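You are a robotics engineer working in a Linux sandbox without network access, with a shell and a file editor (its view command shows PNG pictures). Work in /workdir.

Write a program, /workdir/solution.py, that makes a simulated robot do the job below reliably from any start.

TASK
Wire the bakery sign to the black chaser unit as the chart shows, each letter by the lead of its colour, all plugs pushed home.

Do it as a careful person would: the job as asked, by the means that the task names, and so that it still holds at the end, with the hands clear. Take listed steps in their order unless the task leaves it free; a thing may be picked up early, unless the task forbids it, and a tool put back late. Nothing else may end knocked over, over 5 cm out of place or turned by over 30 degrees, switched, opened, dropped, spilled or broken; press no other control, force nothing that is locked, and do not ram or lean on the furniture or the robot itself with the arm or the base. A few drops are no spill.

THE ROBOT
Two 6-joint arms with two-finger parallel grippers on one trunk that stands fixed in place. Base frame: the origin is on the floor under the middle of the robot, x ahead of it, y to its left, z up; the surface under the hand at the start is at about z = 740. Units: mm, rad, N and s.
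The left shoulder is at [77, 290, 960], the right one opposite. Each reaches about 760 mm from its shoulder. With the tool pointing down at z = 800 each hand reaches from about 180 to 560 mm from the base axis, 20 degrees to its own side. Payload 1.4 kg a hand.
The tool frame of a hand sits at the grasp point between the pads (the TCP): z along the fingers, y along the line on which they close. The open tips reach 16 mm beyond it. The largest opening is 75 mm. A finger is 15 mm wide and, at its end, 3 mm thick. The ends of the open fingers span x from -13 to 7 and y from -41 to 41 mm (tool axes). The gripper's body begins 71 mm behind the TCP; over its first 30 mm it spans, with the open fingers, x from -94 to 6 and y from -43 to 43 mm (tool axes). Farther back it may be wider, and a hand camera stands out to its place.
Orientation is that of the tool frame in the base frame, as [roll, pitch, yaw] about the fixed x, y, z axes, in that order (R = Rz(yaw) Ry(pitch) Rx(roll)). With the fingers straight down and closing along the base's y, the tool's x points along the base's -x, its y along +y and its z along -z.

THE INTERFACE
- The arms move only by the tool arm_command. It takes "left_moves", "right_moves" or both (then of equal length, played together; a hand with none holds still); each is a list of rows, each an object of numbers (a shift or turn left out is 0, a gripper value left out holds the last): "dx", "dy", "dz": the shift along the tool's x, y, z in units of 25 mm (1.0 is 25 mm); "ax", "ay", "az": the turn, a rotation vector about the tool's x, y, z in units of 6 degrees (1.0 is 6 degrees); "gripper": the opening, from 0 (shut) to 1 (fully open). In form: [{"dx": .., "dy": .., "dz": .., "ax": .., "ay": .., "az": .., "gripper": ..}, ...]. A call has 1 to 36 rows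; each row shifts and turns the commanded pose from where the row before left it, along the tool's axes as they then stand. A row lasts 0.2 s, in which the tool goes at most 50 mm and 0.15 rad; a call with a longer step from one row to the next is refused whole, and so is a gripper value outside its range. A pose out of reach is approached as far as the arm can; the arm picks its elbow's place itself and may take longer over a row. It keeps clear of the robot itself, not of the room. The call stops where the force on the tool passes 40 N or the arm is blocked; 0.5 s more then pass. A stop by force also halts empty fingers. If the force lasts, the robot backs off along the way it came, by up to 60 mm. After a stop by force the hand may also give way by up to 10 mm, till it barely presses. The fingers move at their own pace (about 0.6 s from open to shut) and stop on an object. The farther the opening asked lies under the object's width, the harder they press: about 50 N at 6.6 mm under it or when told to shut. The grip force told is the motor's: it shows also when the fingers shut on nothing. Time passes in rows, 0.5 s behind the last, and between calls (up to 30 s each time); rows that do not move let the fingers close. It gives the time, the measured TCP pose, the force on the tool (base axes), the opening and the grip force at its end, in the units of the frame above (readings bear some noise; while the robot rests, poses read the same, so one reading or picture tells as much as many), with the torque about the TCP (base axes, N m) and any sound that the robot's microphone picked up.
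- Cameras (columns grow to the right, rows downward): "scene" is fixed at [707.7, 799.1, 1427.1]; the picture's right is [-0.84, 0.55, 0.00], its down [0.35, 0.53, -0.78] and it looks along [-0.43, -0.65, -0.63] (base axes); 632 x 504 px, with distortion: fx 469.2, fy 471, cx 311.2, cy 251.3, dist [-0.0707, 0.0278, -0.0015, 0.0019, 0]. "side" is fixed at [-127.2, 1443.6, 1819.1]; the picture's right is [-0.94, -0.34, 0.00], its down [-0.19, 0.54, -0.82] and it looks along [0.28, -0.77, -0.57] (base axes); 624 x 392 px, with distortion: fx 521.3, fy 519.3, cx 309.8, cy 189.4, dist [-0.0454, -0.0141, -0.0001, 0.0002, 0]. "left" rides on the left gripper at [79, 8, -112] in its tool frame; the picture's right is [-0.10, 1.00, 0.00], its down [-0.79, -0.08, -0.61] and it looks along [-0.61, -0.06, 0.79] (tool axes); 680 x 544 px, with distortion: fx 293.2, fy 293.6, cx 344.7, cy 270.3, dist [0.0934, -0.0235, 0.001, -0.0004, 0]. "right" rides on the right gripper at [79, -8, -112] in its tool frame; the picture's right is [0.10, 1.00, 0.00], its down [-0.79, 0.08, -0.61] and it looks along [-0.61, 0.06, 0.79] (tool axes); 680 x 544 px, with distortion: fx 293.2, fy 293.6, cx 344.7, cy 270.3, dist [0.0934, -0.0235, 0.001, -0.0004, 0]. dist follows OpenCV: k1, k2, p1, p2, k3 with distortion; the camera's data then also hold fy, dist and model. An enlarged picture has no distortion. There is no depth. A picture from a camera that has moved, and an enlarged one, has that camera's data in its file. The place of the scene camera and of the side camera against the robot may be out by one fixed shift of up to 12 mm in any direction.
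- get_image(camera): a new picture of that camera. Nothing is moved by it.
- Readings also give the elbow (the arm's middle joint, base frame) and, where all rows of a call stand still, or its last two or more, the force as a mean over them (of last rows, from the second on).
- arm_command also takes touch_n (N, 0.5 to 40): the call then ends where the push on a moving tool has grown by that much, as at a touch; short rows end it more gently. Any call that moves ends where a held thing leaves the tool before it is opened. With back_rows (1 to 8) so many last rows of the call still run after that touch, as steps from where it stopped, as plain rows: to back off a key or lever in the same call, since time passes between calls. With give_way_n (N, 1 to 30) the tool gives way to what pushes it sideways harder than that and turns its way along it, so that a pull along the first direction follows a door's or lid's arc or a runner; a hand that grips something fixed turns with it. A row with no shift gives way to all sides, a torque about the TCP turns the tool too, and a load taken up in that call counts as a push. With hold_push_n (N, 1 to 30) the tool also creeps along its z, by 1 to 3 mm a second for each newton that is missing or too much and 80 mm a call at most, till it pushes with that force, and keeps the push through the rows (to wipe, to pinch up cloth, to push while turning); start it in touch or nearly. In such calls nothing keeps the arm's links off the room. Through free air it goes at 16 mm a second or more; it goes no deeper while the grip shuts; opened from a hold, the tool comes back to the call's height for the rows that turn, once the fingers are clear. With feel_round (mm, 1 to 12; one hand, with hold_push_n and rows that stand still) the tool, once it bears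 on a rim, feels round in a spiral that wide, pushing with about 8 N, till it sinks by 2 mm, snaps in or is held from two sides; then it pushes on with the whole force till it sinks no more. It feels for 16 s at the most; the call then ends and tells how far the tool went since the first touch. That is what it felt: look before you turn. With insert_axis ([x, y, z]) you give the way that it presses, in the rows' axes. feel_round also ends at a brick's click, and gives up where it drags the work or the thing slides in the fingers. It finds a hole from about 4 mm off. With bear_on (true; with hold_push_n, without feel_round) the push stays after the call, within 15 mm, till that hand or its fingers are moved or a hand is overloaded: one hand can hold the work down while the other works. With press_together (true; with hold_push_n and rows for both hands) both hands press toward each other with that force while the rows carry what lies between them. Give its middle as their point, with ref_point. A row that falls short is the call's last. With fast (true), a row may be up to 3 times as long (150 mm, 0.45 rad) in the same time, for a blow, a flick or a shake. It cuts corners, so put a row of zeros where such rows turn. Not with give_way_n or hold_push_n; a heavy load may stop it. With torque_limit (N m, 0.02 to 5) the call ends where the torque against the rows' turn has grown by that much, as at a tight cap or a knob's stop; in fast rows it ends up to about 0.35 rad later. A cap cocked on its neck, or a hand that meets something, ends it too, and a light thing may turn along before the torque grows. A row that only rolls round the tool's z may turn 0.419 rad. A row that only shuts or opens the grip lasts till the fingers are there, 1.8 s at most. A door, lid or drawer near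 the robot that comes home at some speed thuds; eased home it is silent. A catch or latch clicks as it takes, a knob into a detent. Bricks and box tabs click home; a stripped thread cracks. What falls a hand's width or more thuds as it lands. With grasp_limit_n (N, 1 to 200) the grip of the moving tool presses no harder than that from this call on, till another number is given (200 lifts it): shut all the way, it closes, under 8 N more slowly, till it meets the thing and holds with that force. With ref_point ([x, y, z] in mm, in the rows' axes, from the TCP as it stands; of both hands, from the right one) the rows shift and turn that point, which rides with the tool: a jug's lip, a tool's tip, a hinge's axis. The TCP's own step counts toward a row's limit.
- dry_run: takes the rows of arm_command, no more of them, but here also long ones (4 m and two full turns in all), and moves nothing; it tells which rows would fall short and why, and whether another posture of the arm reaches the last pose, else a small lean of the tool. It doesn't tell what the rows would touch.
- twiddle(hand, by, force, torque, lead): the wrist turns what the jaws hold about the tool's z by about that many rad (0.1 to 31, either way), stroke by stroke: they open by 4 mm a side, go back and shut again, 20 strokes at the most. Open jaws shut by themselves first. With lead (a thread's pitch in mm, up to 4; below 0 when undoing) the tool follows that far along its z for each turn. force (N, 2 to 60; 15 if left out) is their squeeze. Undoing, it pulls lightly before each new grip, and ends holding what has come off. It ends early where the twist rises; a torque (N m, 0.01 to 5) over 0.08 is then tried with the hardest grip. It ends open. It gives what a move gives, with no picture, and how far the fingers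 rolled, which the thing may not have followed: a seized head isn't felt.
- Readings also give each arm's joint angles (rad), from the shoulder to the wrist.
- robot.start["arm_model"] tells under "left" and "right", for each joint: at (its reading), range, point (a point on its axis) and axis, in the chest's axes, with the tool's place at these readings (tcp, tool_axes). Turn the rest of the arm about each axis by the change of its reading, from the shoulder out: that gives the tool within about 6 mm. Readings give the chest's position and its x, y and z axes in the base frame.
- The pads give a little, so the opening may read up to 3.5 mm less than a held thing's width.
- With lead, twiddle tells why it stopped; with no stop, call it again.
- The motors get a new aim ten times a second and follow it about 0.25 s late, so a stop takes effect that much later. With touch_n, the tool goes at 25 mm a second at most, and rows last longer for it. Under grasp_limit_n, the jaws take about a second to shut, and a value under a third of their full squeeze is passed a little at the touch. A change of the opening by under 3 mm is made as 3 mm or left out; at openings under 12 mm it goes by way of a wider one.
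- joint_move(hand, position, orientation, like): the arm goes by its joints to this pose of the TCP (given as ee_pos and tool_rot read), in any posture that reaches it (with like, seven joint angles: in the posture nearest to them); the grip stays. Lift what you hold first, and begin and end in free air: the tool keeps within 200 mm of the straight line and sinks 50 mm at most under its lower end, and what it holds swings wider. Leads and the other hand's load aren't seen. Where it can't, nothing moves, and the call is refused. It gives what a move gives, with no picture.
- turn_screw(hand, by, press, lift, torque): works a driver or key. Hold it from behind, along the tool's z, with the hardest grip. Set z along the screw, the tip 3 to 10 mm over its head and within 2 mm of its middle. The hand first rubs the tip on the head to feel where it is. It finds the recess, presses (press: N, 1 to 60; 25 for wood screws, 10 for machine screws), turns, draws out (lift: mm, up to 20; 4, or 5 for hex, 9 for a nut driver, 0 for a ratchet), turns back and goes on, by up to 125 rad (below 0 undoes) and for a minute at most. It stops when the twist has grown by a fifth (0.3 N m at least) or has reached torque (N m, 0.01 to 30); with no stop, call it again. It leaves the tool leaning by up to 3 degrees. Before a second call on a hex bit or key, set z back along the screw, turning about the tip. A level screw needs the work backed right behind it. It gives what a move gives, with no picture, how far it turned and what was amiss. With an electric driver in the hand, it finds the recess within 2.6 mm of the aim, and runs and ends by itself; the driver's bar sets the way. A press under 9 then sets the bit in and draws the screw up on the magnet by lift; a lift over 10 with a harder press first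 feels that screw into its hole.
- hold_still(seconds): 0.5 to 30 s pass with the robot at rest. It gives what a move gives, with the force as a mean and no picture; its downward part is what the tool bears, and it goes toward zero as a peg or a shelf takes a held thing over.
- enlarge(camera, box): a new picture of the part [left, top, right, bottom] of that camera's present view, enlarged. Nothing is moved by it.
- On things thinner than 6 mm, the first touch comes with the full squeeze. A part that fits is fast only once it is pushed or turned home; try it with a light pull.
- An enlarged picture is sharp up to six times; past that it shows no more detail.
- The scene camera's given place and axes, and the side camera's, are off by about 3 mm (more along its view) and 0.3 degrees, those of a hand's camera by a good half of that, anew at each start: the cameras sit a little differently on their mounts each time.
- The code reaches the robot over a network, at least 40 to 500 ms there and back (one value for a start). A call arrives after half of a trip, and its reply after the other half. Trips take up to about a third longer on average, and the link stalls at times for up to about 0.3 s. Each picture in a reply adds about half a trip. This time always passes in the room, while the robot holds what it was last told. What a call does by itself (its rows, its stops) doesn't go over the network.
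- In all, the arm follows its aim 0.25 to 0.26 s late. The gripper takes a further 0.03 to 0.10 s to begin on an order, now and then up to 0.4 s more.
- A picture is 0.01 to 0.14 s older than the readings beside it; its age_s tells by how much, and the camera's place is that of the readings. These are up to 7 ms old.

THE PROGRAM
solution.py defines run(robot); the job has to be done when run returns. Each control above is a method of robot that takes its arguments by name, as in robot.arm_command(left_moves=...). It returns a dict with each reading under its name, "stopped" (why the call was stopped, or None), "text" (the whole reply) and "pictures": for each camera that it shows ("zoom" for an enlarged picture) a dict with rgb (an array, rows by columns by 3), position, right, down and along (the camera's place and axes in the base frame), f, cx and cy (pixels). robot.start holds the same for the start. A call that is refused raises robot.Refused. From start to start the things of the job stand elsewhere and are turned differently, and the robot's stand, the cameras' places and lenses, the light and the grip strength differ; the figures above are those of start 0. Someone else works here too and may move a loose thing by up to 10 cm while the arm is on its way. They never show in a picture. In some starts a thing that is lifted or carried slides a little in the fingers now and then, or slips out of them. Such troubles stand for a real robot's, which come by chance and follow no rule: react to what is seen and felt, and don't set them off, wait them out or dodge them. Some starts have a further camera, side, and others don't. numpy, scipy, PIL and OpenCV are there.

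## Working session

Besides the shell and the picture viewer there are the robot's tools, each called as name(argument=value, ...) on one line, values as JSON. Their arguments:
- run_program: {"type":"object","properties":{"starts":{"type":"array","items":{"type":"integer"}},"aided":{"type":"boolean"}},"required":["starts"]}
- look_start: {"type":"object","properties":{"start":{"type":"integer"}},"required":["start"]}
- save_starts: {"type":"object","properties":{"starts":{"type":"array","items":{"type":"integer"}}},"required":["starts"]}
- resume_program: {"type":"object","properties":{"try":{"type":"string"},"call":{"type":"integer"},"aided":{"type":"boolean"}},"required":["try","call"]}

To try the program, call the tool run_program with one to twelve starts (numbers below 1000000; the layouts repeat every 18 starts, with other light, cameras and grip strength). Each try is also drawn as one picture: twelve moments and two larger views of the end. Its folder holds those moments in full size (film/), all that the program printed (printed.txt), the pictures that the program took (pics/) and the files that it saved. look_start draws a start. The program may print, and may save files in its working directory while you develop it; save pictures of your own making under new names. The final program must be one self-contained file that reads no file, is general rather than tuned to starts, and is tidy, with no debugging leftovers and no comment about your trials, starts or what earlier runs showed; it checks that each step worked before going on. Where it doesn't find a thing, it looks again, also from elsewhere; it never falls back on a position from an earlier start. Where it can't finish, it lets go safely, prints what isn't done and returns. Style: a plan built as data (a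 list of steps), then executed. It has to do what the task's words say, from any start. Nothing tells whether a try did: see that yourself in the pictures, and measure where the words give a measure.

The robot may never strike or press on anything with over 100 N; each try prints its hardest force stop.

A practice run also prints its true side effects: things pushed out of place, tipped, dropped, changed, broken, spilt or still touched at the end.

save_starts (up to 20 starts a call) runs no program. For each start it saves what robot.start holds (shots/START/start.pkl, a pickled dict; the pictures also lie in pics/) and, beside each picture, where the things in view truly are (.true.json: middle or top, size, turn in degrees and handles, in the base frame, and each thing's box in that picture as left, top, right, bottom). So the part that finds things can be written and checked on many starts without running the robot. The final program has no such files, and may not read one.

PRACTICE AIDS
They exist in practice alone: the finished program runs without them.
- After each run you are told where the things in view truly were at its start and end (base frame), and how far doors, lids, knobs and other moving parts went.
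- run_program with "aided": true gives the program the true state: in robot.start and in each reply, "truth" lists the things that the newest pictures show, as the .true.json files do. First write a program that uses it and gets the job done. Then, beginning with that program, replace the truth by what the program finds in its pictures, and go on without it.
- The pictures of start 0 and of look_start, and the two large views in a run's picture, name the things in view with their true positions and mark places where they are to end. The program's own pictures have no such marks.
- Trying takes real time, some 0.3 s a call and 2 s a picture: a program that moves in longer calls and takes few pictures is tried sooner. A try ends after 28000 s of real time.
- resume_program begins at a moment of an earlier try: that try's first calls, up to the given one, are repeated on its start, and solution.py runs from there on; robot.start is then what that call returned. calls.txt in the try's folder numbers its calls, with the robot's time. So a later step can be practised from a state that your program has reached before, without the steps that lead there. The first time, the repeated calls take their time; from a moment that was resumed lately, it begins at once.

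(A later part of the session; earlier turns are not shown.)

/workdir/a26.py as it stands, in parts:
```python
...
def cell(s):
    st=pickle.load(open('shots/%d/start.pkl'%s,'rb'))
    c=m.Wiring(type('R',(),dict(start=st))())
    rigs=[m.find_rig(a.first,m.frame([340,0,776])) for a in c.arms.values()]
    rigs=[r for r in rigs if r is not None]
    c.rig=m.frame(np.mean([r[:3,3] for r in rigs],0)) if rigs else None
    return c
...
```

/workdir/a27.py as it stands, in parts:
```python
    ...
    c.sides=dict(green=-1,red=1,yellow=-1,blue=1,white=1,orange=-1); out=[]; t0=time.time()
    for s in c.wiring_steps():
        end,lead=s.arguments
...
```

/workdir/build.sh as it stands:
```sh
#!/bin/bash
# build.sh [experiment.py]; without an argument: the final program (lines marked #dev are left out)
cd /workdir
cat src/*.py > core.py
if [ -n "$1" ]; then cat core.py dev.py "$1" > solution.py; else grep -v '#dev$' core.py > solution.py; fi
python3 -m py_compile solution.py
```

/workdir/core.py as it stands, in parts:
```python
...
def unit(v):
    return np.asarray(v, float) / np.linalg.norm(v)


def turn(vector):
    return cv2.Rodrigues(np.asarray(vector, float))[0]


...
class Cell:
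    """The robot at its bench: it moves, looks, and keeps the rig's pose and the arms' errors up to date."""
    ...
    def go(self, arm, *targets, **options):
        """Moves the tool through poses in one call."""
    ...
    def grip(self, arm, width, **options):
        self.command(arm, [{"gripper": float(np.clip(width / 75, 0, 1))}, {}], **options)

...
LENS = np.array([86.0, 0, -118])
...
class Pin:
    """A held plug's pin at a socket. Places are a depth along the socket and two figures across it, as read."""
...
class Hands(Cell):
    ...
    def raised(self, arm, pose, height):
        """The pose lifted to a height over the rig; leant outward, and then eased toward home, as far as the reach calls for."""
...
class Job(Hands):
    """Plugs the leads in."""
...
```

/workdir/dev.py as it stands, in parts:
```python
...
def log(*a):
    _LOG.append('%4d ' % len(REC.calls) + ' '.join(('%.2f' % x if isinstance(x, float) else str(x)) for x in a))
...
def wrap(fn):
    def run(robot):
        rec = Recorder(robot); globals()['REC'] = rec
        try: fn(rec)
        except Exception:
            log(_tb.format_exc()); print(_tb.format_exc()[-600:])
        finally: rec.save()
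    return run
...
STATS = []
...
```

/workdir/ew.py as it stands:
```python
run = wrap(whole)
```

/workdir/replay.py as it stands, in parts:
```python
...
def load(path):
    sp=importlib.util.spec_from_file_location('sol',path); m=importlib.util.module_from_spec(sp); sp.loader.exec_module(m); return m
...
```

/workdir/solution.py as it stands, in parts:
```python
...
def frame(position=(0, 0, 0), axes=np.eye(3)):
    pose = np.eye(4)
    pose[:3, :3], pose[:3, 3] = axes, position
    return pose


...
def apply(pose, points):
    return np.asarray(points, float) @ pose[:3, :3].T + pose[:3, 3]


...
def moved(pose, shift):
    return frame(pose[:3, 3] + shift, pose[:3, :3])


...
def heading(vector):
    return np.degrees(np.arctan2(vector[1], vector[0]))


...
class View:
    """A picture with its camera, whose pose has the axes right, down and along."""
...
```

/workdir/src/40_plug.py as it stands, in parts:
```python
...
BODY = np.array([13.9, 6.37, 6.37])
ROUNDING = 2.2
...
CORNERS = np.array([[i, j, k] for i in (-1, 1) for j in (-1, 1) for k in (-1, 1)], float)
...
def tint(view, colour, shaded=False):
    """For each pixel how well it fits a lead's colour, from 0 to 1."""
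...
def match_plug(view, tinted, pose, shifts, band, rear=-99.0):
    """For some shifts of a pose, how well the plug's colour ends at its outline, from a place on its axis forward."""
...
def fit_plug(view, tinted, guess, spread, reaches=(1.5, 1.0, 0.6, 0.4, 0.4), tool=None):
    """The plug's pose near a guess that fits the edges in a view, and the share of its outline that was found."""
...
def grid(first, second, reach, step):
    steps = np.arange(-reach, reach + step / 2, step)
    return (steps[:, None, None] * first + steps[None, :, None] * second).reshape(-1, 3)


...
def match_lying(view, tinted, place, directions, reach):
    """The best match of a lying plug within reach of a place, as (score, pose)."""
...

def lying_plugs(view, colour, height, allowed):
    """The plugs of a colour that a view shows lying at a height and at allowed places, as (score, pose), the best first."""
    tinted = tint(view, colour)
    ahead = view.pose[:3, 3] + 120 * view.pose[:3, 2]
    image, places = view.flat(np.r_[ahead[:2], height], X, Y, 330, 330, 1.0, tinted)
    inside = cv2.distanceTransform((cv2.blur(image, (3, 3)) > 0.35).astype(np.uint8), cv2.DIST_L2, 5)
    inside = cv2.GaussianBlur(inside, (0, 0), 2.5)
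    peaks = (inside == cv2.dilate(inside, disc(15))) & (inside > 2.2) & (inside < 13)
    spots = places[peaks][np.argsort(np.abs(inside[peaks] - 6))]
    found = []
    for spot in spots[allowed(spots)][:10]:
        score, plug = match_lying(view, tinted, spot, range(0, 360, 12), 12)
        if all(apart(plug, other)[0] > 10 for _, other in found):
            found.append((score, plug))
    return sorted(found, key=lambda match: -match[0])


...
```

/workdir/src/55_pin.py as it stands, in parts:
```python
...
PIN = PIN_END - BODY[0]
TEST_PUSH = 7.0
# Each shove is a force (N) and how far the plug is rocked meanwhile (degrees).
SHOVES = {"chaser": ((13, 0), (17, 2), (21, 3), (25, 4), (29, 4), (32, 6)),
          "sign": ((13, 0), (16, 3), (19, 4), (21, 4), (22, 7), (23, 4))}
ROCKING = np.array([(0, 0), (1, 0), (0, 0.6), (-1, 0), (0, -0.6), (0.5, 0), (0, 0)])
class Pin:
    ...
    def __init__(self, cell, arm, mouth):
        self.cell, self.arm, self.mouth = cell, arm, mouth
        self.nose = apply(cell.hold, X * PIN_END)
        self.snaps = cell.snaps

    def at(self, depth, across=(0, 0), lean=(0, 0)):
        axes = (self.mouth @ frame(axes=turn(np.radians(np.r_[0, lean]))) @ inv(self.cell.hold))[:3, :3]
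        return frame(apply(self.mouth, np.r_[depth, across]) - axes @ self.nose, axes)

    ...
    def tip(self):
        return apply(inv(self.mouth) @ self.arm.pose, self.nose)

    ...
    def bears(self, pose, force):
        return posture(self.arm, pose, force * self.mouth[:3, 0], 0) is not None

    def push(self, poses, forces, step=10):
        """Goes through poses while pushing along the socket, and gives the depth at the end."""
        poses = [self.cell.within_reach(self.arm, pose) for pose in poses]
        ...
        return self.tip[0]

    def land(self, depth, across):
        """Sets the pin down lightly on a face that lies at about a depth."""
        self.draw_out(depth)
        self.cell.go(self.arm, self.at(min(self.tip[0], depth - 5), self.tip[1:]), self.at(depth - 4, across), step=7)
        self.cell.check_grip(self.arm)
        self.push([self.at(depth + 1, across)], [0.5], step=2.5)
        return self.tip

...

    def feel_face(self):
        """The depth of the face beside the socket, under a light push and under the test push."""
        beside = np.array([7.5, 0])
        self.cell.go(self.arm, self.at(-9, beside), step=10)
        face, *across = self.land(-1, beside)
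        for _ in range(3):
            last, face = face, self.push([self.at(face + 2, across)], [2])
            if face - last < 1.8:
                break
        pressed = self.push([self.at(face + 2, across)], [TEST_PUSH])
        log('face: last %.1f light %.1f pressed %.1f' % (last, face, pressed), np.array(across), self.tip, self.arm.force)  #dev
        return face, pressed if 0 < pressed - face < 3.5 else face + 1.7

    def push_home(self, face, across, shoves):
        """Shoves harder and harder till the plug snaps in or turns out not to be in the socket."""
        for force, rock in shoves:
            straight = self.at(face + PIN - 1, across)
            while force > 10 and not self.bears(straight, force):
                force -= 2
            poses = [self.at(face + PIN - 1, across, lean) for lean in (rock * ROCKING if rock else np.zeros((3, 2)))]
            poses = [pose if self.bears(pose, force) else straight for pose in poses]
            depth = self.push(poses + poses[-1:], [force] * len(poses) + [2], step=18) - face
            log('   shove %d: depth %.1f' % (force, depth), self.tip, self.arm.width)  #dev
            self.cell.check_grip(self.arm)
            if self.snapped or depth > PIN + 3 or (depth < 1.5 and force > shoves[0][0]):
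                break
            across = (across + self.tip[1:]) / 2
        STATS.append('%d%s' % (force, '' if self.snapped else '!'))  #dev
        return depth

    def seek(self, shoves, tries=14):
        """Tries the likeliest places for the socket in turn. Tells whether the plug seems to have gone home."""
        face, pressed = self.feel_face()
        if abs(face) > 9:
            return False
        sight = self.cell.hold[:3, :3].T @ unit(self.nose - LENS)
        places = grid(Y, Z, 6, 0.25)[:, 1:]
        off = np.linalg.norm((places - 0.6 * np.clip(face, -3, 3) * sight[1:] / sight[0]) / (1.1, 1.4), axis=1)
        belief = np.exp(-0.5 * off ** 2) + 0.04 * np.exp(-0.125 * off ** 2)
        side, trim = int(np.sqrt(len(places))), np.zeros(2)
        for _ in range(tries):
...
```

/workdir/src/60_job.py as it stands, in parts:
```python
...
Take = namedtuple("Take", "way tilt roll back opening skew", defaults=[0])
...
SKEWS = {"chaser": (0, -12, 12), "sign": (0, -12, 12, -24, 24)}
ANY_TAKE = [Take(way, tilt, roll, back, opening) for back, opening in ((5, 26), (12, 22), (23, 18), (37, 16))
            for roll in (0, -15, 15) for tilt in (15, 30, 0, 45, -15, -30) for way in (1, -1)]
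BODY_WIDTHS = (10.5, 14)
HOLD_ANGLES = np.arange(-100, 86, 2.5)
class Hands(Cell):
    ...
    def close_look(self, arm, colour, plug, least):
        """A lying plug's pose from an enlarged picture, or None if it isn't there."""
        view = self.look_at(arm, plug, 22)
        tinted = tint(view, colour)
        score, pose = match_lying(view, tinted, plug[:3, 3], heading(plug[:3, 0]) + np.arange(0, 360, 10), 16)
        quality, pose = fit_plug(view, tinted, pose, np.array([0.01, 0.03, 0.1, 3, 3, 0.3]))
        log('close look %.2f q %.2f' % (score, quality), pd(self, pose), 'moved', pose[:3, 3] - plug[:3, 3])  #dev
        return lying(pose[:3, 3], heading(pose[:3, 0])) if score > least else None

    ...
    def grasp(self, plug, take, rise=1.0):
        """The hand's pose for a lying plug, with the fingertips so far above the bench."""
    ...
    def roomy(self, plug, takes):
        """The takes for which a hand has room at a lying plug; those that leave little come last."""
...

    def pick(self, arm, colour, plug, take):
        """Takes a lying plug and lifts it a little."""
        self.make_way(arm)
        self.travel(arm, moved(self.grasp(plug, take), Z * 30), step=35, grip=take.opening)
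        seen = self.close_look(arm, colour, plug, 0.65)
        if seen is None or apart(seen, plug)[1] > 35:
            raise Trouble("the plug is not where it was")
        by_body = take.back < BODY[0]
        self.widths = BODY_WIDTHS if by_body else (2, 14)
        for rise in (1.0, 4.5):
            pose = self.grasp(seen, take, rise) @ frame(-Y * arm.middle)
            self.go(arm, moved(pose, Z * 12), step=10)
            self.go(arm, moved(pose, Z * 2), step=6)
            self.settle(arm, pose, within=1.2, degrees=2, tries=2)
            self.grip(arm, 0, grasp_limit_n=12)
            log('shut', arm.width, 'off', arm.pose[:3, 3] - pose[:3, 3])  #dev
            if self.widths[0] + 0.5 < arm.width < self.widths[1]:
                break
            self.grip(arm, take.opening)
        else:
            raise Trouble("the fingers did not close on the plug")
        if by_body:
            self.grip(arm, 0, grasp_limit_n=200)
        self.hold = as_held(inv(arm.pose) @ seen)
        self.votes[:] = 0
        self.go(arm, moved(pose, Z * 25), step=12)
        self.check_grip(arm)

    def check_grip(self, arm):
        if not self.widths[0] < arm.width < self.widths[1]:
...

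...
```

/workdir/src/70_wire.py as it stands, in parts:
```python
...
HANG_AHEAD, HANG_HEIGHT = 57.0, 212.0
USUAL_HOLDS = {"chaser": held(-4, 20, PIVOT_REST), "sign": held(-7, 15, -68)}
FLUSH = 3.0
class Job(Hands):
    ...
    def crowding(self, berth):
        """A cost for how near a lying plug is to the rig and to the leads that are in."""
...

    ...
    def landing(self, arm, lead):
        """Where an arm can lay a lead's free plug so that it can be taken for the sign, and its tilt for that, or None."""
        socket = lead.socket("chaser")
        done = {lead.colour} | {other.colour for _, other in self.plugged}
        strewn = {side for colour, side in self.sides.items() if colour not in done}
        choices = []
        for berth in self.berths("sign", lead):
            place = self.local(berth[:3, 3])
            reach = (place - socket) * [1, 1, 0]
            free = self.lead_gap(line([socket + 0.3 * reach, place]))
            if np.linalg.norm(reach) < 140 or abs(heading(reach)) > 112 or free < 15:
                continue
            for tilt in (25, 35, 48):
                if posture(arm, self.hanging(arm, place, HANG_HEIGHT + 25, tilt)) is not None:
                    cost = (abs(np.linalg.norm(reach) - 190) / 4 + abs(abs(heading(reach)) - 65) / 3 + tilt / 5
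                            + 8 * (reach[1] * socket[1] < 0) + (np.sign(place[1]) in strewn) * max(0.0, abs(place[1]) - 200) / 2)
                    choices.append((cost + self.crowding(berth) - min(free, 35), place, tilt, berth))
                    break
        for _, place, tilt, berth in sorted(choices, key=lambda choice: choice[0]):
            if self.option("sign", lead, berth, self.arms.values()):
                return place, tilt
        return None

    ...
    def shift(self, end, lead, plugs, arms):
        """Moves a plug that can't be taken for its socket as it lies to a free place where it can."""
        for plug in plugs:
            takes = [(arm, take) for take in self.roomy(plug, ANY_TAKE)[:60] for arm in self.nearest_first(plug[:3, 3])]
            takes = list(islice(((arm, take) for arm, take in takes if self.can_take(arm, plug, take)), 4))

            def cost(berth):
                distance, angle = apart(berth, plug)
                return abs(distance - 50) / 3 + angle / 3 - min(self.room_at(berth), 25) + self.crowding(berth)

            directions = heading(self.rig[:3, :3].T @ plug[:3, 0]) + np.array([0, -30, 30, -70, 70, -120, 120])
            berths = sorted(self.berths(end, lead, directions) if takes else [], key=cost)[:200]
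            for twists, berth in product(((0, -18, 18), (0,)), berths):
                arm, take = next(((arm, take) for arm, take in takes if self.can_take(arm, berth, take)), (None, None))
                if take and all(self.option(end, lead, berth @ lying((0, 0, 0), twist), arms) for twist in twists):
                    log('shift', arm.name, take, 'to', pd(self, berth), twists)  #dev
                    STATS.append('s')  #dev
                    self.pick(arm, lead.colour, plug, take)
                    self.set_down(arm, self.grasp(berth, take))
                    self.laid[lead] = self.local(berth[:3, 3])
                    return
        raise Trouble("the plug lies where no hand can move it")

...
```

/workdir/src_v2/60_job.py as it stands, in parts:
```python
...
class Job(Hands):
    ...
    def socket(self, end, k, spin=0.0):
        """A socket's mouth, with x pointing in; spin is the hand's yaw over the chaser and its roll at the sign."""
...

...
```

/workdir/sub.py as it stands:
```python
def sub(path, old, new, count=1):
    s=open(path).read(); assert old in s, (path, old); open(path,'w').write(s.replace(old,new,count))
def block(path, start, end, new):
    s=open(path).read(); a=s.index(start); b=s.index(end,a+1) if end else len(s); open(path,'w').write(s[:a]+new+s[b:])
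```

```bash
cd /workdir; python3 - <<'E'
from sub import *
sub('src/40_plug.py','''def lying_plugs(view''','''def resting_plug(view, tinted, flat, floor):
    """The fit of a plug on the bench, as (quality, pose). If it does not lie flat, its cable has rolled or tipped it."""
    fits = [fit_plug(view, tinted, flat, np.array([0.01, 0.03, 0.1, 3, 3, 0.3]))]
    for roll, pitch in product((0, 22, 45, 68), (0, 10, 20, 32, -10)) if fits[0][0] < 0.75 else ():
        pose = flat @ frame(axes=Rotation.from_euler("xy", (roll, -pitch), degrees=True).as_matrix())
        sight = pose[:3, 3] - view.pose[:3, 3]
        pose = moved(pose, sight / sight[2] * (floor + ROUNDING - apply(pose, CORNERS * (BODY - ROUNDING))[:, 2].min()))
        shifts = grid(X, Y, 4, 0.8)
        pose = moved(pose, shifts[match_plug(view, tinted, pose, shifts, 1.0).argmax()])
        quality, pose = fit_plug(view, tinted, pose, np.array([0.12, 0.08, 0.1, 1, 1, 1]), (2, 1.5, 1, 0.6, 0.4, 0.4))
        fits.append((quality - 0.1, pose))
    return max(fits, key=lambda fit: fit[0])


def lying_plugs(view''')
E
./build.sh ew.py; cat > a32.py <<'E'
import pickle,glob,replay,numpy as np,time
m=replay.load('solution.py')
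for f in sorted(glob.glob('/tmp/cl_*.pkl')):
    for d in pickle.load(open(f,'rb')):
        v=m.View.__new__(m.View); v.rgb,v.lens,v.dist,v.pose=d['rgb'],d['lens'],d['dist'],d['pose']; v.arm=type('A',(),dict(balance=d['balance']))
        t=m.tint(v,d['colour']); p=d['plug']; t0=time.time()
        s,flat=m.match_lying(v,t,p[:3,3],m.heading(p[:3,0])+np.arange(0,360,10),16)
        q0,p0=m.fit_plug(v,t,flat,np.array([0.01,0.03,0.1,3,3,0.3]))
        q,p=m.resting_plug(v,t,flat,d['floor'])
        tr=min(d['truth'],key=lambda x:np.linalg.norm(x['centre']-p[:3,3]),default=None)
        print(f[8:-4],d['call'],d['colour'],'s %.2f q0 %.2f q %.2f'%(s,q0,q),p0[:3,3],p[:3,3],'pitch %.0f roll %.0f h %.0f/%.0f'%(np.degrees(np.arcsin(p[2,0])),np.degrees(np.arctan2(p[2,1],p[2,2])),m.heading(p0[:3,0]),m.heading(p[:3,0])),tr and (tr['centre'],tr['tilt']),'%.1fs'%(time.time()-t0))
E
python3 a32.py
```

```text
034_start11 48 yellow s 1.00 q0 0.95 q 0.95 [ 303.7 -356.5  746.1] [ 303.7 -356.5  746.1] pitch 4 roll 1 h -156/-156 ([322.0, -346.0, 747.0], 90) 0.1s
034_start11 88 yellow s 1.00 q0 1.00 q 1.00 [432.2 234.1 746.1] [432.2 234.1 746.1] pitch 0 roll 1 h 46/46 ([433.0, 248.0, 746.0], 90) 0.1s
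034_start11 90 yellow s 1.00 q0 1.00 q 1.00 [432.9 232.9 746.2] [432.9 232.9 746.2] pitch 0 roll 1 h 46/46 ([433.0, 248.0, 746.0], 90) 0.1s
034_start11 115 blue s 1.00 q0 0.94 q 0.94 [245.6 228.3 746.3] [245.6 228.3 746.3] pitch 2 roll -0 h -165/-165 ([245.0, 235.0, 746.0], 90) 0.1s
034_start11 156 blue s 1.00 q0 0.94 q 0.94 [ 418.2 -166.1  745.9] [ 418.2 -166.1  745.9] pitch 0 roll -1 h -40/-40 ([434.0, -155.0, 746.0], 90) 0.1s
034_start11 186 white s 0.94 q0 0.96 q 0.96 [195.1 377.2 746.2] [195.1 377.2 746.2] pitch 2 roll 2 h 176/176 ([190.0, 382.0, 746.0], 90) 0.1s
034_start11 188 white s 0.71 q0 0.44 q 0.45 [207.9 376.3 746.5] [207.  376.2 749. ] pitch -12 roll 6 h 176/177 ([190.0, 382.0, 746.0], 90) 0.4s
034_start11 230 white s 0.97 q0 0.46 q 0.90 [ 382.9 -210.6  746.5] [ 382.7 -210.2  746.8] pitch 5 roll -12 h -68/-68 ([398.0, -199.0, 749.0], 94) 0.4s
034_start3 48 yellow s 1.00 q0 0.92 q 0.92 [ 286.  -343.4  746.7] [ 286.  -343.4  746.7] pitch 1 roll 3 h 176/176 ([292.0, -339.0, 746.0], 90) 0.1s
034_start3 90 yellow s 1.00 q0 1.00 q 1.00 [545.3 204.7 746.4] [545.3 204.7 746.4] pitch 1 roll 1 h 69/69 ([546.0, 214.0, 746.0], 90) 0.1s
034_start3 92 yellow s 0.92 q0 0.77 q 0.77 [544.9 203.3 746.1] [544.9 203.3 746.1] pitch 0 roll 0 h 68/68 ([546.0, 214.0, 746.0], 90) 0.1s
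034_start3 104 yellow s 1.00 q0 0.46 q 0.90 [543.9 222.1 746.3] [543.2 222.  747.5] pitch 2 roll 21 h 61/60 ([543.0, 228.0, 748.0], 90) 0.4s
034_start3 106 yellow s 1.00 q0 0.41 q 0.90 [544.2 218.6 746.3] [544.2 218.7 748.2] pitch 2 roll 22 h 59/59 ([543.0, 228.0, 748.0], 90) 0.4s
034_start3 119 yellow s 1.00 q0 0.86 q 0.86 [502.1 249.6 746.3] [502.1 249.6 746.3] pitch 1 roll 2 h 74/74 ([500.0, 256.0, 749.0], 89) 0.1s
034_start3 121 yellow s 0.83 q0 0.31 q 0.90 [501.4 250.9 746.4] [502.  248.1 748.3] pitch 0 roll 47 h 76/73 ([500.0, 256.0, 749.0], 89) 0.4s
034_start9 56 blue s 1.00 q0 0.91 q 0.91 [235.5 287.  746.1] [235.5 287.  746.1] pitch 1 roll -1 h 180/180 ([245.0, 280.0, 746.0], 90) 0.1s
034_start9 103 blue s 1.00 q0 0.95 q 0.95 [ 491.6 -190.3  746.1] [ 491.6 -190.3  746.1] pitch -3 roll -0 h -45/-45 ([489.0, -207.0, 746.0], 90) 0.1s
034_start9 131 yellow s 1.00 q0 1.00 q 1.00 [ 304.2 -247.6  746.2] [ 304.2 -247.6  746.2] pitch 1 roll 1 h 165/165 ([299.0, -257.0, 746.0], 90) 0.1s
034_start9 133 yellow s 1.00 q0 0.90 q 0.90 [ 306.7 -246.9  746.5] [ 306.7 -246.9  746.5] pitch 2 roll 2 h 166/166 ([299.0, -257.0, 746.0], 90) 0.1s
034_start9 174 yellow s 1.00 q0 0.99 q 0.99 [429.9 202.  746.2] [429.9 202.  746.2] pitch 1 roll 1 h 118/118 ([439.0, 190.0, 747.0], 91) 0.1s
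034_start9 176 yellow s 1.00 q0 0.83 q 0.83 [432.5 202.  746.5] [432.5 202.  746.5] pitch 6 roll -1 h 119/119 ([439.0, 190.0, 747.0], 91) 0.1s
034_start9 190 yellow s 1.00 q0 1.00 q 1.00 [416.3 199.6 746.2] [416.3 199.6 746.2] pitch 2 roll 1 h 125/125 ([424.0, 185.0, 747.0], 93) 0.1s
034_start9 192 yellow s 1.00 q0 0.88 q 0.88 [416.9 198.2 746.4] [416.9 198.2 746.4] pitch -5 roll -1 h 127/127 ([424.0, 185.0, 747.0], 93) 0.1s
034_start9 206 yellow s 1.00 q0 0.45 q 0.90 [353.8 237.2 746.1] [352.9 237.1 750.5] pitch 3 roll 35 h 110/111 ([363.0, 225.0, 750.0], 95) 0.5s
034_start9 208 yellow s 0.93 q0 0.42 q 0.88 [354.2 231.1 746.1] [354.1 235.3 750.6] pitch 4 roll 38 h 113/111 ([363.0, 225.0, 750.0], 95) 0.4s
034_start9 221 yellow s 1.00 q0 0.44 q 0.90 [280.9 234.3 746. ] [280.6 234.3 747.5] pitch 1 roll 23 h 136/136 ([290.0, 225.0, 748.0], 90) 0.4s
034_start9 224 yellow s 0.87 q0 0.38 q 0.90 [274.2 239.8 746. ] [279.1 234.4 750.7] pitch 2 roll 21 h 127/136 ([290.0, 225.0, 748.0], 90) 0.4s
```

```bash
cd /workdir; python3 - <<'E'
from sub import *
sub('src/40_plug.py','product((0, 22, 45, 68), (0, 10, 20, 32, -10))','product((0, 22, 45, 68), (0, 12, 24, -10))')
sub('src/40_plug.py','fits.append((quality - 0.1, pose))','fits.append((quality * (quality > 0.8), pose))')
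sub('src/60_job.py','quality, pose = fit_plug(view, tinted, pose, np.array([0.01, 0.03, 0.1, 3, 3, 0.3]))','quality, pose = resting_plug(view, tinted, pose, self.floor)')
sub('src/60_job.py','if score > least else None','if score > least or quality > 0.9 else None')
# takes for a shift
block('src/60_job.py','ANY_TAKE =','BODY_WIDTHS','''ANY_TAKE = [Take(way, tilt, roll, back, opening, skew)
            for back, opening, tilts in ((5, 26, (15, 30, 0, 45, -15, -30)), (12, 22, (15, 30, 0, 45, -15, -30)),
                                         (18, 20, (0, 12, -12, 25, -25)), (32, 16, (0, 12, -12, 25, -25, 40)))
            for skew in (0, -15, 15) for roll in (0, -15, 15) for tilt in tilts for way in (1, -1)]
''')
sub('src/60_job.py','''        for rise in (1.0, 4.5):
            pose = self.grasp(seen, take, rise) @ frame(-Y * arm.middle)
''','''        rise = 1.0 if by_body else -1.0
        for _ in range(2):
            pose = self.grasp(seen, take, rise) @ frame(-Y * arm.middle)
''')
sub('src/60_job.py','''                break
            self.grip(arm, take.opening)
''','''                break
            rise += 3.5 if arm.width > self.widths[1] else -2.5
            self.grip(arm, take.opening)
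''')
sub('src/70_wire.py','self.roomy(plug, ANY_TAKE)[:60]','self.roomy(plug, ANY_TAKE)[:120]')
# landing
sub('src/70_wire.py','''                    choices.append((cost + self.crowding(berth) - min(free, 35), place, tilt, berth))
''','''                    drifted = moved(berth, self.rig[:3, 0] * DRIFT * (place[1] * arm.side < 0))
                    choices.append((cost + self.crowding(drifted) - min(free, 35), place, tilt, berth))
''')
sub('src/70_wire.py','''USUAL_HOLDS =''','''# Laid across the arm's way, the cable springs and pushes that plug toward the sign.
DRIFT = 35.0
USUAL_HOLDS =''')
# pin
block('src/55_pin.py','SHOVES =','ROCKING','''SHOVES = {"chaser": ((13, 0), (17, 2), (21, -3), (25, 4), (29, -4), (32, 6)),
          "sign": ((13, 0), (16, 3), (19, -4), (21, 4), (22, -7), (23, 7))}
''')
sub('src/55_pin.py','''        self.snaps = cell.snaps
''','''        self.snaps = cell.snaps
        self.face = 0.0
''')
block('src/55_pin.py','    def land(self','    def feel_face','''    def land(self, across):
        """Sets the pin down lightly on the face, and gives the place."""
        self.draw_out(self.face + 3.5)
        self.cell.go(self.arm, self.at(min(self.tip[0], self.face - 5), self.tip[1:]), self.at(self.face - 4, across), step=7)
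        self.cell.check_grip(self.arm)
        self.push([self.at(self.face + 1, across)], [0.5], step=2.5)
        return self.tip[1:]

    def draw_out(self, depth):
        """Pulls harder and harder till the pin is no deeper than a depth."""
        for pull in (2, 5, 9, 14, 19, 24):
            if self.tip[0] > depth:
                self.push([self.at(self.face - 5, self.tip[1:])] * 2, [-pull, 0])

    def back_off(self):
        self.draw_out(self.face - 1)
        self.cell.go(self.arm, self.at(min(self.tip[0], -8), self.tip[1:]), self.at(-20), step=8)

''')
block('src/55_pin.py','    def feel_face',None,'''    def feel_face(self):
        """Finds the depth of the face beside the socket, and gives the depth there under the test push."""
        beside = np.array([7.5, 0])
        self.cell.go(self.arm, self.at(-9, beside), step=10)
        self.face = -1.0
        across = self.land(beside)
        self.face = self.tip[0]
        for _ in range(3):
            last, self.face = self.face, self.push([self.at(self.face + 2, across)], [2])
            if self.face - last < 1.8:
                break
        pressed = self.push([self.at(self.face + 2, across)], [TEST_PUSH])
        log('face: last %.1f light %.1f pressed %.1f' % (last, self.face, pressed), np.array(across), self.tip, self.arm.force)  #dev
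        return pressed if 0 < pressed - self.face < 3.5 else self.face + 1.7

    def push_home(self, across, shoves):
        """Shoves harder and harder till the plug snaps in or turns out not to be in the socket. Gives how far it sank."""
        for force, rock in shoves:
            straight = self.at(self.face + PIN - 1, across)
            while force > 10 and not self.bears(straight, force):
                force -= 2
            poses = [self.at(self.face + PIN - 1, across, lean) for lean in (rock * ROCKING if rock else np.zeros((3, 2)))]
            poses = [pose if self.bears(pose, force) else straight for pose in poses]
            sunk = self.push(poses + poses[-1:], [force] * len(poses) + [2], step=18) - self.face
            log('   shove %d: depth %.1f' % (force, sunk), self.tip, self.arm.width)  #dev
            self.cell.check_grip(self.arm)
            if self.snapped or sunk > PIN + 3 or (sunk < 1.5 and force > shoves[0][0]):
                break
            across = (across + self.tip[1:]) / 2
        STATS.append('%d%s' % (force, '' if self.snapped else '!'))  #dev
        return sunk

    def seek(self, shoves, tries=14):
        """Tries the likeliest places for the socket in turn. Tells whether the plug seems to have gone home."""
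        pressed = self.feel_face()
        if abs(self.face) > 10:
            return False
        sight = self.cell.hold[:3, :3].T @ unit(self.nose - LENS)
        places = grid(Y, Z, 6, 0.25)[:, 1:]
        off = np.linalg.norm((places - 0.6 * np.clip(self.face, -3, 3) * sight[1:] / sight[0]) / (1.1, 1.4), axis=1)
        belief = np.exp(-0.5 * off ** 2) + 0.04 * np.exp(-0.125 * off ** 2)
        side, trim = int(np.sqrt(len(places))), np.zeros(2)
        for _ in range(tries):
            across = places[cv2.GaussianBlur(belief.reshape(side, side), (0, 0), 3.5).argmax()]
            landed = self.land(across + trim)
            if np.linalg.norm(landed - across) > 8:
                return False
            trim = np.clip(trim + 0.4 * (across - landed), -2, 2)
            gain = self.push([self.at(self.face + 2, landed)], [TEST_PUSH]) - pressed
            log('peck', across, 'landed', landed, 'gain %.1f' % gain, self.tip)  #dev
            STATS.append('.')  #dev
            if gain > 1.0 or self.snapped:
                sunk = self.push_home(landed, shoves)
                if self.snapped or PIN - 2 < sunk < PIN + 3:
                    self.push([self.at(self.tip[0], self.tip[1:])], [0.5])
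                    return True
                if sunk > 3.5:
                    return False
            if gain < -1.5:
                self.face, pressed = min(self.face, pressed + gain - 0.8), pressed + gain + 0.5
            belief *= 1 - 0.9 * np.exp(-(np.linalg.norm(places - landed, axis=1) / 1.5) ** 4)
        return False
''')
E
./build.sh ew.py; sed -i 's/for s in c.wiring_steps():/for end,lead in c.open_ends():/; /end,lead=s.arguments/d' a27.py; OMP_NUM_THREADS=1 python3 a27.py
```

```text
(270, -20) b(64,-198)t35 p0 r y(64,198)t25 p0 l w(72,-185)t35 p0 r r(95,224)t25 p0 l g(64,278)t48 p0 l o(64,-278)t25 p0 r 9s
(275, 40) y(64,198)t48 p0 l b(64,-198)t25 p0 r w(72,-185)t25 p0 r r(95,224)t25 p0 l g(56,255)t48 p0 l o(64,-278)t25 p0 r 9s
(280, 95) y(64,198)t48 p0 l b(64,-198)t25 p0 l w(72,-185)t25 p0 r r(95,224)t25 p0 l g(-25,242)t48 p0 l o(64,-278)t25 p0 r 8s
(330, -70) b(64,-198)t48 p0 r y(64,198)t25 p0 r w(72,-185)t48 p0 r r(95,224)t25 p0 l g(64,278)t48 p0 l o(64,-278)t25 p0 r 9s
(335, 40) y(64,198)t48 p0 l b(64,-198)t35 p0 r w(72,-185)t35 p0 r r(95,224)t25 p0 l g(72,225)t48 p0 l o(64,-278)t25 p0 r 9s
(338, 120) y(107,-166)t25 p0 l b(64,-198)t25 p0 l w(72,-185)t25 p0 r r(95,224)t25 p0 l HANDOVER g(95,264)t25 p0 l o(64,-278)t25 p0 r 7s
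(390, -40) b(64,-198)t48 p0 r y(64,198)t35 p0 l w(72,-185)t48 p0 r r(95,224)t25 p0 l g(64,278)t48 p0 l o(64,-278)t25 p0 r 9s
(390, 30) y(64,198)t48 p0 l b(64,-198)t48 p0 r w(72,-185)t48 p0 r r(95,224)t25 p0 l g(-64,278)t48 p0 l o(64,-278)t25 p0 r 9s
(385, 100) y(107,-166)t25 p0 l b(64,-198)t35 p0 l w(72,-185)t25 p0 r r(95,224)t25 p0 l HANDOVER g(95,264)t25 p0 l o(64,-278)t25 p0 r 8s
(395, 120) y(107,-166)t25 p5 l b(64,-198)t25 p0 l w(72,-185)t25 p0 r r(95,224)t25 p0 l HANDOVER g(95,264)t25 p0 l o(64,-278)t25 p5 r 8s
```

```bash
cd /workdir; cat > ew2.py <<'E'

# practice: drop plugs on purpose
DONE = set()
def drop(job, arm, tag):
    n = len({l for _, l in job.plugged if (tag[0] == 'c') == (_ == 'chaser')})
    order = ['c top', 's travel', 'c hover', 'c loose', 's loose', 's hover']
    k = int(abs(REC.start['left_ee_pos'][0]) * 10) % 6
    if order[(n + k) % 6] != tag or tag in DONE: return False
    DONE.add(tag); log('DROP', tag); STATS.append('[%s]' % tag)
    job.grip(arm, 26)
    if 'loose' in tag or 'hover' in tag: job.go(arm, moved(arm.pose, Z * 40), step=10)
    job.grip(arm, 0); job.robot.get_image(camera='scene')
    return True
_go = Cell.go
def go(self, arm, *t, **o):
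    r = _go(self, arm, *t, **o)
    if self.hold is not None and o.get('step') == 16: drop(self, arm, 'c top')
    return r
Cell.go = go
_insert = Job.insert
def insert(self, arm, end, lead, by_ear):
    self.end = end
    if end == 'sign' and 's travel' not in DONE:
        n = len({l for e, l in self.plugged if e == 'sign'}); k = int(abs(REC.start['left_ee_pos'][0]) * 10) % 6
        if (n + k) % 6 == 1:
            self.go(arm, self.raised(arm, arm.pose, 100)); drop(self, arm, 's travel')
    return _insert(self, arm, end, lead, by_ear)
Job.insert = insert
_feel = Pin.feel_face
def feel(self):
    drop(self.cell, self.arm, self.cell.end[0] + ' hover')
    return _feel(self)
Pin.feel_face = feel
_home = Pin.push_home
def home(self, across, shoves):
    if drop(self.cell, self.arm, self.cell.end[0] + ' loose'): self.cell.check_grip(self.arm)
    return _home(self, across, shoves)
Pin.push_home = home
run = wrap(whole)
E
./build.sh ew2.py
```

```text
(no output)
```

run_program(starts=[13,16,17,19], aided=true)

```text
start 13: the program ran to its end; ended at 1282 s after 756 calls; force stops 0; side effects: none; picture: runs/036_start13/film.png
truly, at the start (base frame, mm): green jumper lead middle [555.0, -178.0, 743.0]; green barrel plug middle [404.0, -150.0, 746.0], turned -100.0 degrees; green barrel plug middle [706.0, -204.0, 746.0], turned -100.0 degrees; red jumper lead middle [506.0, 476.0, 743.0]; red barrel plug middle [353.0, 485.0, 746.0], turned -93.0 degrees; red barrel plug middle [659.0, 468.0, 746.0], turned -93.0 degrees; yellow jumper lead middle [499.0, -303.0, 743.0]; yellow barrel plug middle [346.0, -315.0, 746.0], turned -85.0 degrees; yellow barrel plug middle [652.0, -290.0, 746.0], turned -85.0 degrees; blue jumper lead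 middle [474.0, 343.0, 743.0]; blue barrel plug middle [322.0, 320.0, 746.0], turned -81.0 degrees; blue barrel plug middle [625.0, 368.0, 746.0], turned -81.0 degrees; white jumper lead middle [476.0, 409.0, 743.0]; white barrel plug middle [323.0, 414.0, 746.0], turned -92.0 degrees; white barrel plug middle [630.0, 406.0, 746.0], turned -92.0 degrees; orange jumper lead middle [449.0, -221.0, 743.0]
truly, at the end (base frame, mm): green jumper lead middle [446.0, 222.0, 777.0]; green barrel plug middle [382.0, 190.0, 788.0], turned -110.0 degrees; green barrel plug middle [543.0, 295.0, 770.0], turned 177.0 degrees; red jumper lead middle [447.0, 152.0, 789.0]; red barrel plug middle [382.0, 150.0, 788.0], turned -131.0 degrees; red barrel plug middle [543.0, 213.0, 770.0], turned 29.0 degrees; yellow jumper lead middle [432.0, 154.0, 788.0]; yellow barrel plug middle [382.0, 110.0, 788.0], turned -36.0 degrees; yellow barrel plug middle [543.0, 131.0, 770.0], turned -91.0 degrees; blue jumper lead middle [438.0, 98.0, 776.0]; blue barrel plug middle [376.0, 73.0, 792.0], turned -40.0 degrees; blue barrel plug middle [543.0, 49.0, 770.0], turned 170.0 degrees; white jumper lead middle [442.0, 15.0, 774.0]; white barrel plug middle [381.0, 30.0, 788.0], turned -131.0 degrees; white barrel plug middle [543.0, -33.0, 769.0], turned -91.0 degrees; orange jumper lead middle [436.0, -71.0, 777.0]
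plug the yellow lead into letter K: the plug has left the fingers
plug the yellow lead into letter K: the fingers did not close on the plug
plug the yellow lead into letter K: the fingers did not close on the plug
plug the blue lead into output 4: the plug has left the fingers
plug the white lead into output 5: the plug has left the fingers
plug the red lead into letter A: the plug has left the fingers
plug the green lead into letter B: the plug has left the fingers
plug the orange lead into output 6: the plug has left the fingers
All twelve plugs are home.
 yC:.17 yS:[s travel]TTsT.13 bC:[c hover]T bS:.16 wC:.[c loose]T.13 wS:.13 rC:.17 rS:...[s loose]T.13 gC:s.13 gS:[s hover]T...21 oC:[c top]T.21 oS:..19

start 16: the program ran to its end; ended at 1602 s after 972 calls; force stops 5, the hardest at 40 N; side effects: none; picture: runs/036_start16/film.png
truly, at the start (base frame, mm): green jumper lead middle [590.0, -212.0, 743.0]; green barrel plug middle [442.0, -253.0, 746.0], turned -74.0 degrees; green barrel plug middle [737.0, -168.0, 746.0], turned -74.0 degrees; red jumper lead middle [460.0, 520.0, 743.0]; red barrel plug middle [306.0, 525.0, 746.0], turned -92.0 degrees; red barrel plug middle [613.0, 517.0, 746.0], turned -92.0 degrees; yellow jumper lead middle [535.0, -309.0, 743.0]; yellow barrel plug middle [382.0, -298.0, 746.0], turned -94.0 degrees; yellow barrel plug middle [688.0, -319.0, 746.0], turned -94.0 degrees; blue jumper lead middle [539.0, 394.0, 743.0]; blue barrel plug middle [387.0, 382.0, 746.0], turned -85.0 degrees; blue barrel plug middle [692.0, 407.0, 746.0], turned -85.0 degrees; white jumper lead middle [470.0, 449.0, 743.0]; white barrel plug middle [317.0, 441.0, 746.0], turned -87.0 degrees; white barrel plug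 middle [623.0, 458.0, 746.0], turned -87.0 degrees; orange jumper lead middle [445.0, -180.0, 743.0]
truly, at the end (base frame, mm): green jumper lead middle [448.0, 220.0, 779.0]; green barrel plug middle [382.0, 190.0, 789.0], turned -124.0 degrees; green barrel plug middle [543.0, 295.0, 769.0], turned 90.0 degrees; red jumper lead middle [448.0, 154.0, 787.0]; red barrel plug middle [381.0, 150.0, 788.0], turned -115.0 degrees; red barrel plug middle [543.0, 213.0, 770.0], turned 27.0 degrees; yellow jumper lead middle [435.0, 153.0, 785.0]; yellow barrel plug middle [382.0, 110.0, 788.0], turned -37.0 degrees; yellow barrel plug middle [543.0, 131.0, 769.0], turned -91.0 degrees; blue jumper lead middle [440.0, 79.0, 777.0]; blue barrel plug middle [382.0, 70.0, 788.0], turned -124.0 degrees; blue barrel plug middle [543.0, 50.0, 770.0], turned -92.0 degrees; white jumper lead middle [446.0, -4.0, 792.0]; white barrel plug middle [543.0, -33.0, 770.0], turned -89.0 degrees; white barrel plug middle [382.0, 30.0, 788.0], turned -135.0 degrees; orange jumper lead middle [469.0, -52.0, 779.0]
plug the yellow lead into letter K: the plug has left the fingers
plug the yellow lead into letter K: the left arm has no way to the socket
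plug the blue lead into letter E: the plug has left the fingers
plug the white lead into output 5: the plug has left the fingers
Could not plug the white lead into output 5: a pose is out of the left arm's reach
Could not plug the white lead into letter R: its other end is not in
plug the green lead into letter B: the plug has left the fingers
plug the orange lead into output 6: the plug has left the fingers
plug the orange lead into letter Y: the plug does not go in
plug the orange lead into letter Y: the fingers did not close on the plug
plug the orange lead into letter Y: the fingers did not close on the plug
plug the orange lead into letter Y: the fingers did not close on the plug
Could not plug the orange lead into letter Y: it did not come off in several goes
plug the orange lead into output 6: the plug is no longer home
All twelve plugs are home.
 yC:.21 yS:..[s loose]TTs.19 bC:.17 bS:[s hover]T.13 wC:[c top]T wS: rC:..17 rS:.13 gC:s.13 gS:[s travel]T.16 oC:[c hover]T.17 oS:.16!.16!.16!...13!TTsTT wC:....21 wS:s.13 oC: oS:.16

start 17: the program ran to its end; ended at 2032 s after 1129 calls; force stops 0; side effects: bakery blue b on the floor; bakery blue a is still touched; picture: runs/036_start17/film.png
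truly, at the start (base frame, mm): green jumper lead middle [526.0, -217.0, 745.0]; green barrel plug middle [388.0, -281.0, 747.0], turned -61.0 degrees; green barrel plug middle [674.0, -180.0, 746.0], turned -86.0 degrees; red jumper lead middle [492.0, 503.0, 744.0]; red barrel plug middle [346.0, 457.0, 747.0], turned -73.0 degrees; red barrel plug middle [637.0, 552.0, 746.0], turned -72.0 degrees; yellow jumper lead middle [518.0, -271.0, 743.0]; yellow barrel plug middle [371.0, -315.0, 746.0], turned -73.0 degrees; yellow barrel plug middle [665.0, -226.0, 746.0], turned -72.0 degrees; blue jumper lead middle [420.0, 372.0, 743.0]; blue barrel plug middle [267.0, 375.0, 746.0], turned -91.0 degrees; blue barrel plug middle [573.0, 369.0, 746.0], turned -91.0 degrees; white jumper lead middle [401.0, 476.0, 743.0]; white barrel plug middle [251.0, 509.0, 746.0], turned -102.0 degrees; white barrel plug middle [551.0, 443.0, 746.0], turned -102.0 degrees; orange jumper lead middle [439.0, -235.0, 743.0]
truly, at the end (base frame, mm): green jumper lead middle [390.0, 218.0, 766.0]; green barrel plug middle [343.0, 191.0, 786.0], turned 113.0 degrees; green barrel plug middle [332.0, 292.0, 746.0], turned -15.0 degrees; red jumper lead middle [394.0, 153.0, 785.0]; red barrel plug middle [331.0, 149.0, 788.0], turned -120.0 degrees; red barrel plug middle [493.0, 213.0, 770.0], turned 15.0 degrees; yellow jumper lead middle [382.0, 151.0, 786.0]; yellow barrel plug middle [331.0, 109.0, 788.0], turned -31.0 degrees; yellow barrel plug middle [493.0, 131.0, 770.0], turned -90.0 degrees; blue jumper lead middle [168.0, -103.0, 88.0]; blue barrel plug middle [87.0, -58.0, 152.0], turned -168.0 degrees; blue barrel plug middle [297.0, -93.0, 12.0], turned -167.0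 degrees; white jumper lead middle [388.0, 2.0, 775.0]; white barrel plug middle [332.0, 30.0, 789.0], turned -150.0 degrees; white barrel plug middle [492.0, -33.0, 769.0], turned -89.0 degrees; orange jumper lead middle [391.0, -45.0, 782.0]
 plug has left the fingers
plug the green lead into output 1: the plug has left the fingers
Could not plug the green lead into output 1: it did not come off in several goes
Could not plug the green lead into letter B: its other end is not in
plug the blue lead into output 4: the fingers did not close on the plug
plug the blue lead into output 4: the fingers did not close on the plug
plug the blue lead into output 4: the right arm has no way to the socket
plug the blue lead into output 4: no loose plug of this colour is to be seen
plug the blue lead into output 4: no loose plug of this colour is to be seen
plug the blue lead into output 4: no loose plug of this colour is to be seen
Could not plug the blue lead into output 4: it did not come off in several goes
Could not plug the blue lead into letter E: its other end is not in
plug the green lead into output 1: the plug has left the fingers
plug the green lead into output 1: the plug has left the fingers
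plug the green lead into output 1: the plug has left the fingers
plug the green lead into output 1: the plug has left the fingers
Could not plug the green lead into output 1: it did not come off in several goes
Could not plug the green lead into letter B: its other end is not in
plug the white lead into letter R: the plug is no longer home
plug the blue lead into output 4: no loose plug of this colour is to be seen
plug the blue lead into output 4: no loose plug of this colour is to be seen
plug the blue lead into output 4: no loose plug of this colour is to be seen
plug the blue lead into output 4: no loose plug of this colour is to be seen
Could not plug the blue lead into output 4: it did not come off in several goes
Could not plug the blue lead into letter E: its other end is not in
plug the green lead into output 1: the plug has left the fingers
plug the green lead into output 1: the plug has left the fingers
plug the green lead into output 1: the plug has left the fingers
plug the green lead into output 1: the plug has left the fingers
Could not plug the green lead into output 1: it did not come off in several goes
Could not plug the green lead into letter B: its other end is not in
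Not done: plug the blue lead into output 4; plug the blue lead into letter E; plug the green lead into output 1; plug the green lead into letter B
 yC:.17 yS:[s hover]T.19 bC:[c top]T bS: wC:.13 wS:.19 rC:.25 rS:[s travel]Ts.19 gC:TTsT[c hover]TTT gS: oC:.21 oS:..13 bC:ssTTsTTTT bS: gC:TTTT gS: bC:TTTT bS: wS: gC:TTTT gS:

start 19: the program ran to its end; ended at 1644 s after 831 calls; force stops 0; side effects: none; picture: runs/036_start19/film.png
truly, at the start (base frame, mm): green jumper lead middle [434.0, -312.0, 743.0]; green barrel plug middle [281.0, -315.0, 746.0], turned -89.0 degrees; green barrel plug middle [588.0, -309.0, 746.0], turned -89.0 degrees; red jumper lead middle [513.0, 418.0, 743.0]; red barrel plug middle [360.0, 414.0, 746.0], turned -89.0 degrees; red barrel plug middle [666.0, 427.0, 746.0], turned -87.0 degrees; yellow jumper lead middle [433.0, -362.0, 743.0]; yellow barrel plug middle [280.0, -350.0, 746.0], turned -94.0 degrees; yellow barrel plug middle [586.0, -372.0, 746.0], turned -94.0 degrees; blue jumper lead middle [427.0, 333.0, 743.0]; blue barrel plug middle [274.0, 332.0, 746.0], turned -89.0 degrees; blue barrel plug middle [581.0, 335.0, 746.0], turned -89.0 degrees; white jumper lead middle [404.0, 398.0, 743.0]; white barrel plug middle [252.0, 420.0, 746.0], turned -98.0 degrees; white barrel plug middle [555.0, 378.0, 746.0], turned -98.0 degrees; orange jumper lead middle [458.0, -244.0, 743.0]
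truly, at the end (base frame, mm): green jumper lead middle [381.0, 194.0, 786.0]; green barrel plug middle [492.0, 245.0, 771.0], turned -1.0 degrees; green barrel plug middle [332.0, 140.0, 788.0], turned -61.0 degrees; red jumper lead middle [390.0, 109.0, 776.0]; red barrel plug middle [332.0, 100.0, 788.0], turned -127.0 degrees; red barrel plug middle [493.0, 163.0, 770.0], turned -6.0 degrees; yellow jumper lead middle [395.0, 50.0, 775.0]; yellow barrel plug middle [332.0, 61.0, 788.0], turned -20.0 degrees; yellow barrel plug middle [493.0, 81.0, 770.0], turned -90.0 degrees; blue jumper lead middle [371.0, -5.0, 785.0]; blue barrel plug middle [332.0, 20.0, 788.0], turned -61.0 degrees; blue barrel plug middle [493.0, -1.0, 771.0], turned 90.0 degrees; white jumper lead middle [391.0, -36.0, 775.0]; white barrel plug middle [332.0, -20.0, 788.0], turned -140.0 degrees; white barrel plug middle [493.0, -83.0, 770.0], turned -91.0 degrees; orange jumper lead middle [391.0, -98.0, 780.0]
plug the yellow lead into letter K: the plug has left the fingers
plug the blue lead into output 4: the plug has left the fingers
Could not plug the blue lead into output 4: a pose is out of the left arm's reach
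Could not plug the blue lead into letter E: its other end is not in
plug the red lead into letter A: the plug has left the fingers
plug the green lead into output 1: the plug has left the fingers
plug the green lead into letter B: the fingers did not close on the plug
plug the orange lead into output 6: the plug has left the fingers
plug the blue lead into letter E: the plug has left the fingers
All twelve plugs are home.
 yC:.17 yS:[s hover]T.13 bC:[c top]T bS: wC:.17 wS:.19 rC:.17 rS:[s travel]Ts.16 gC:[c hover]T..21 gS:sTss.22 oC:.[c loose]T.13 oS:.19 bC:.21 bS:.[s loose]T..19
```

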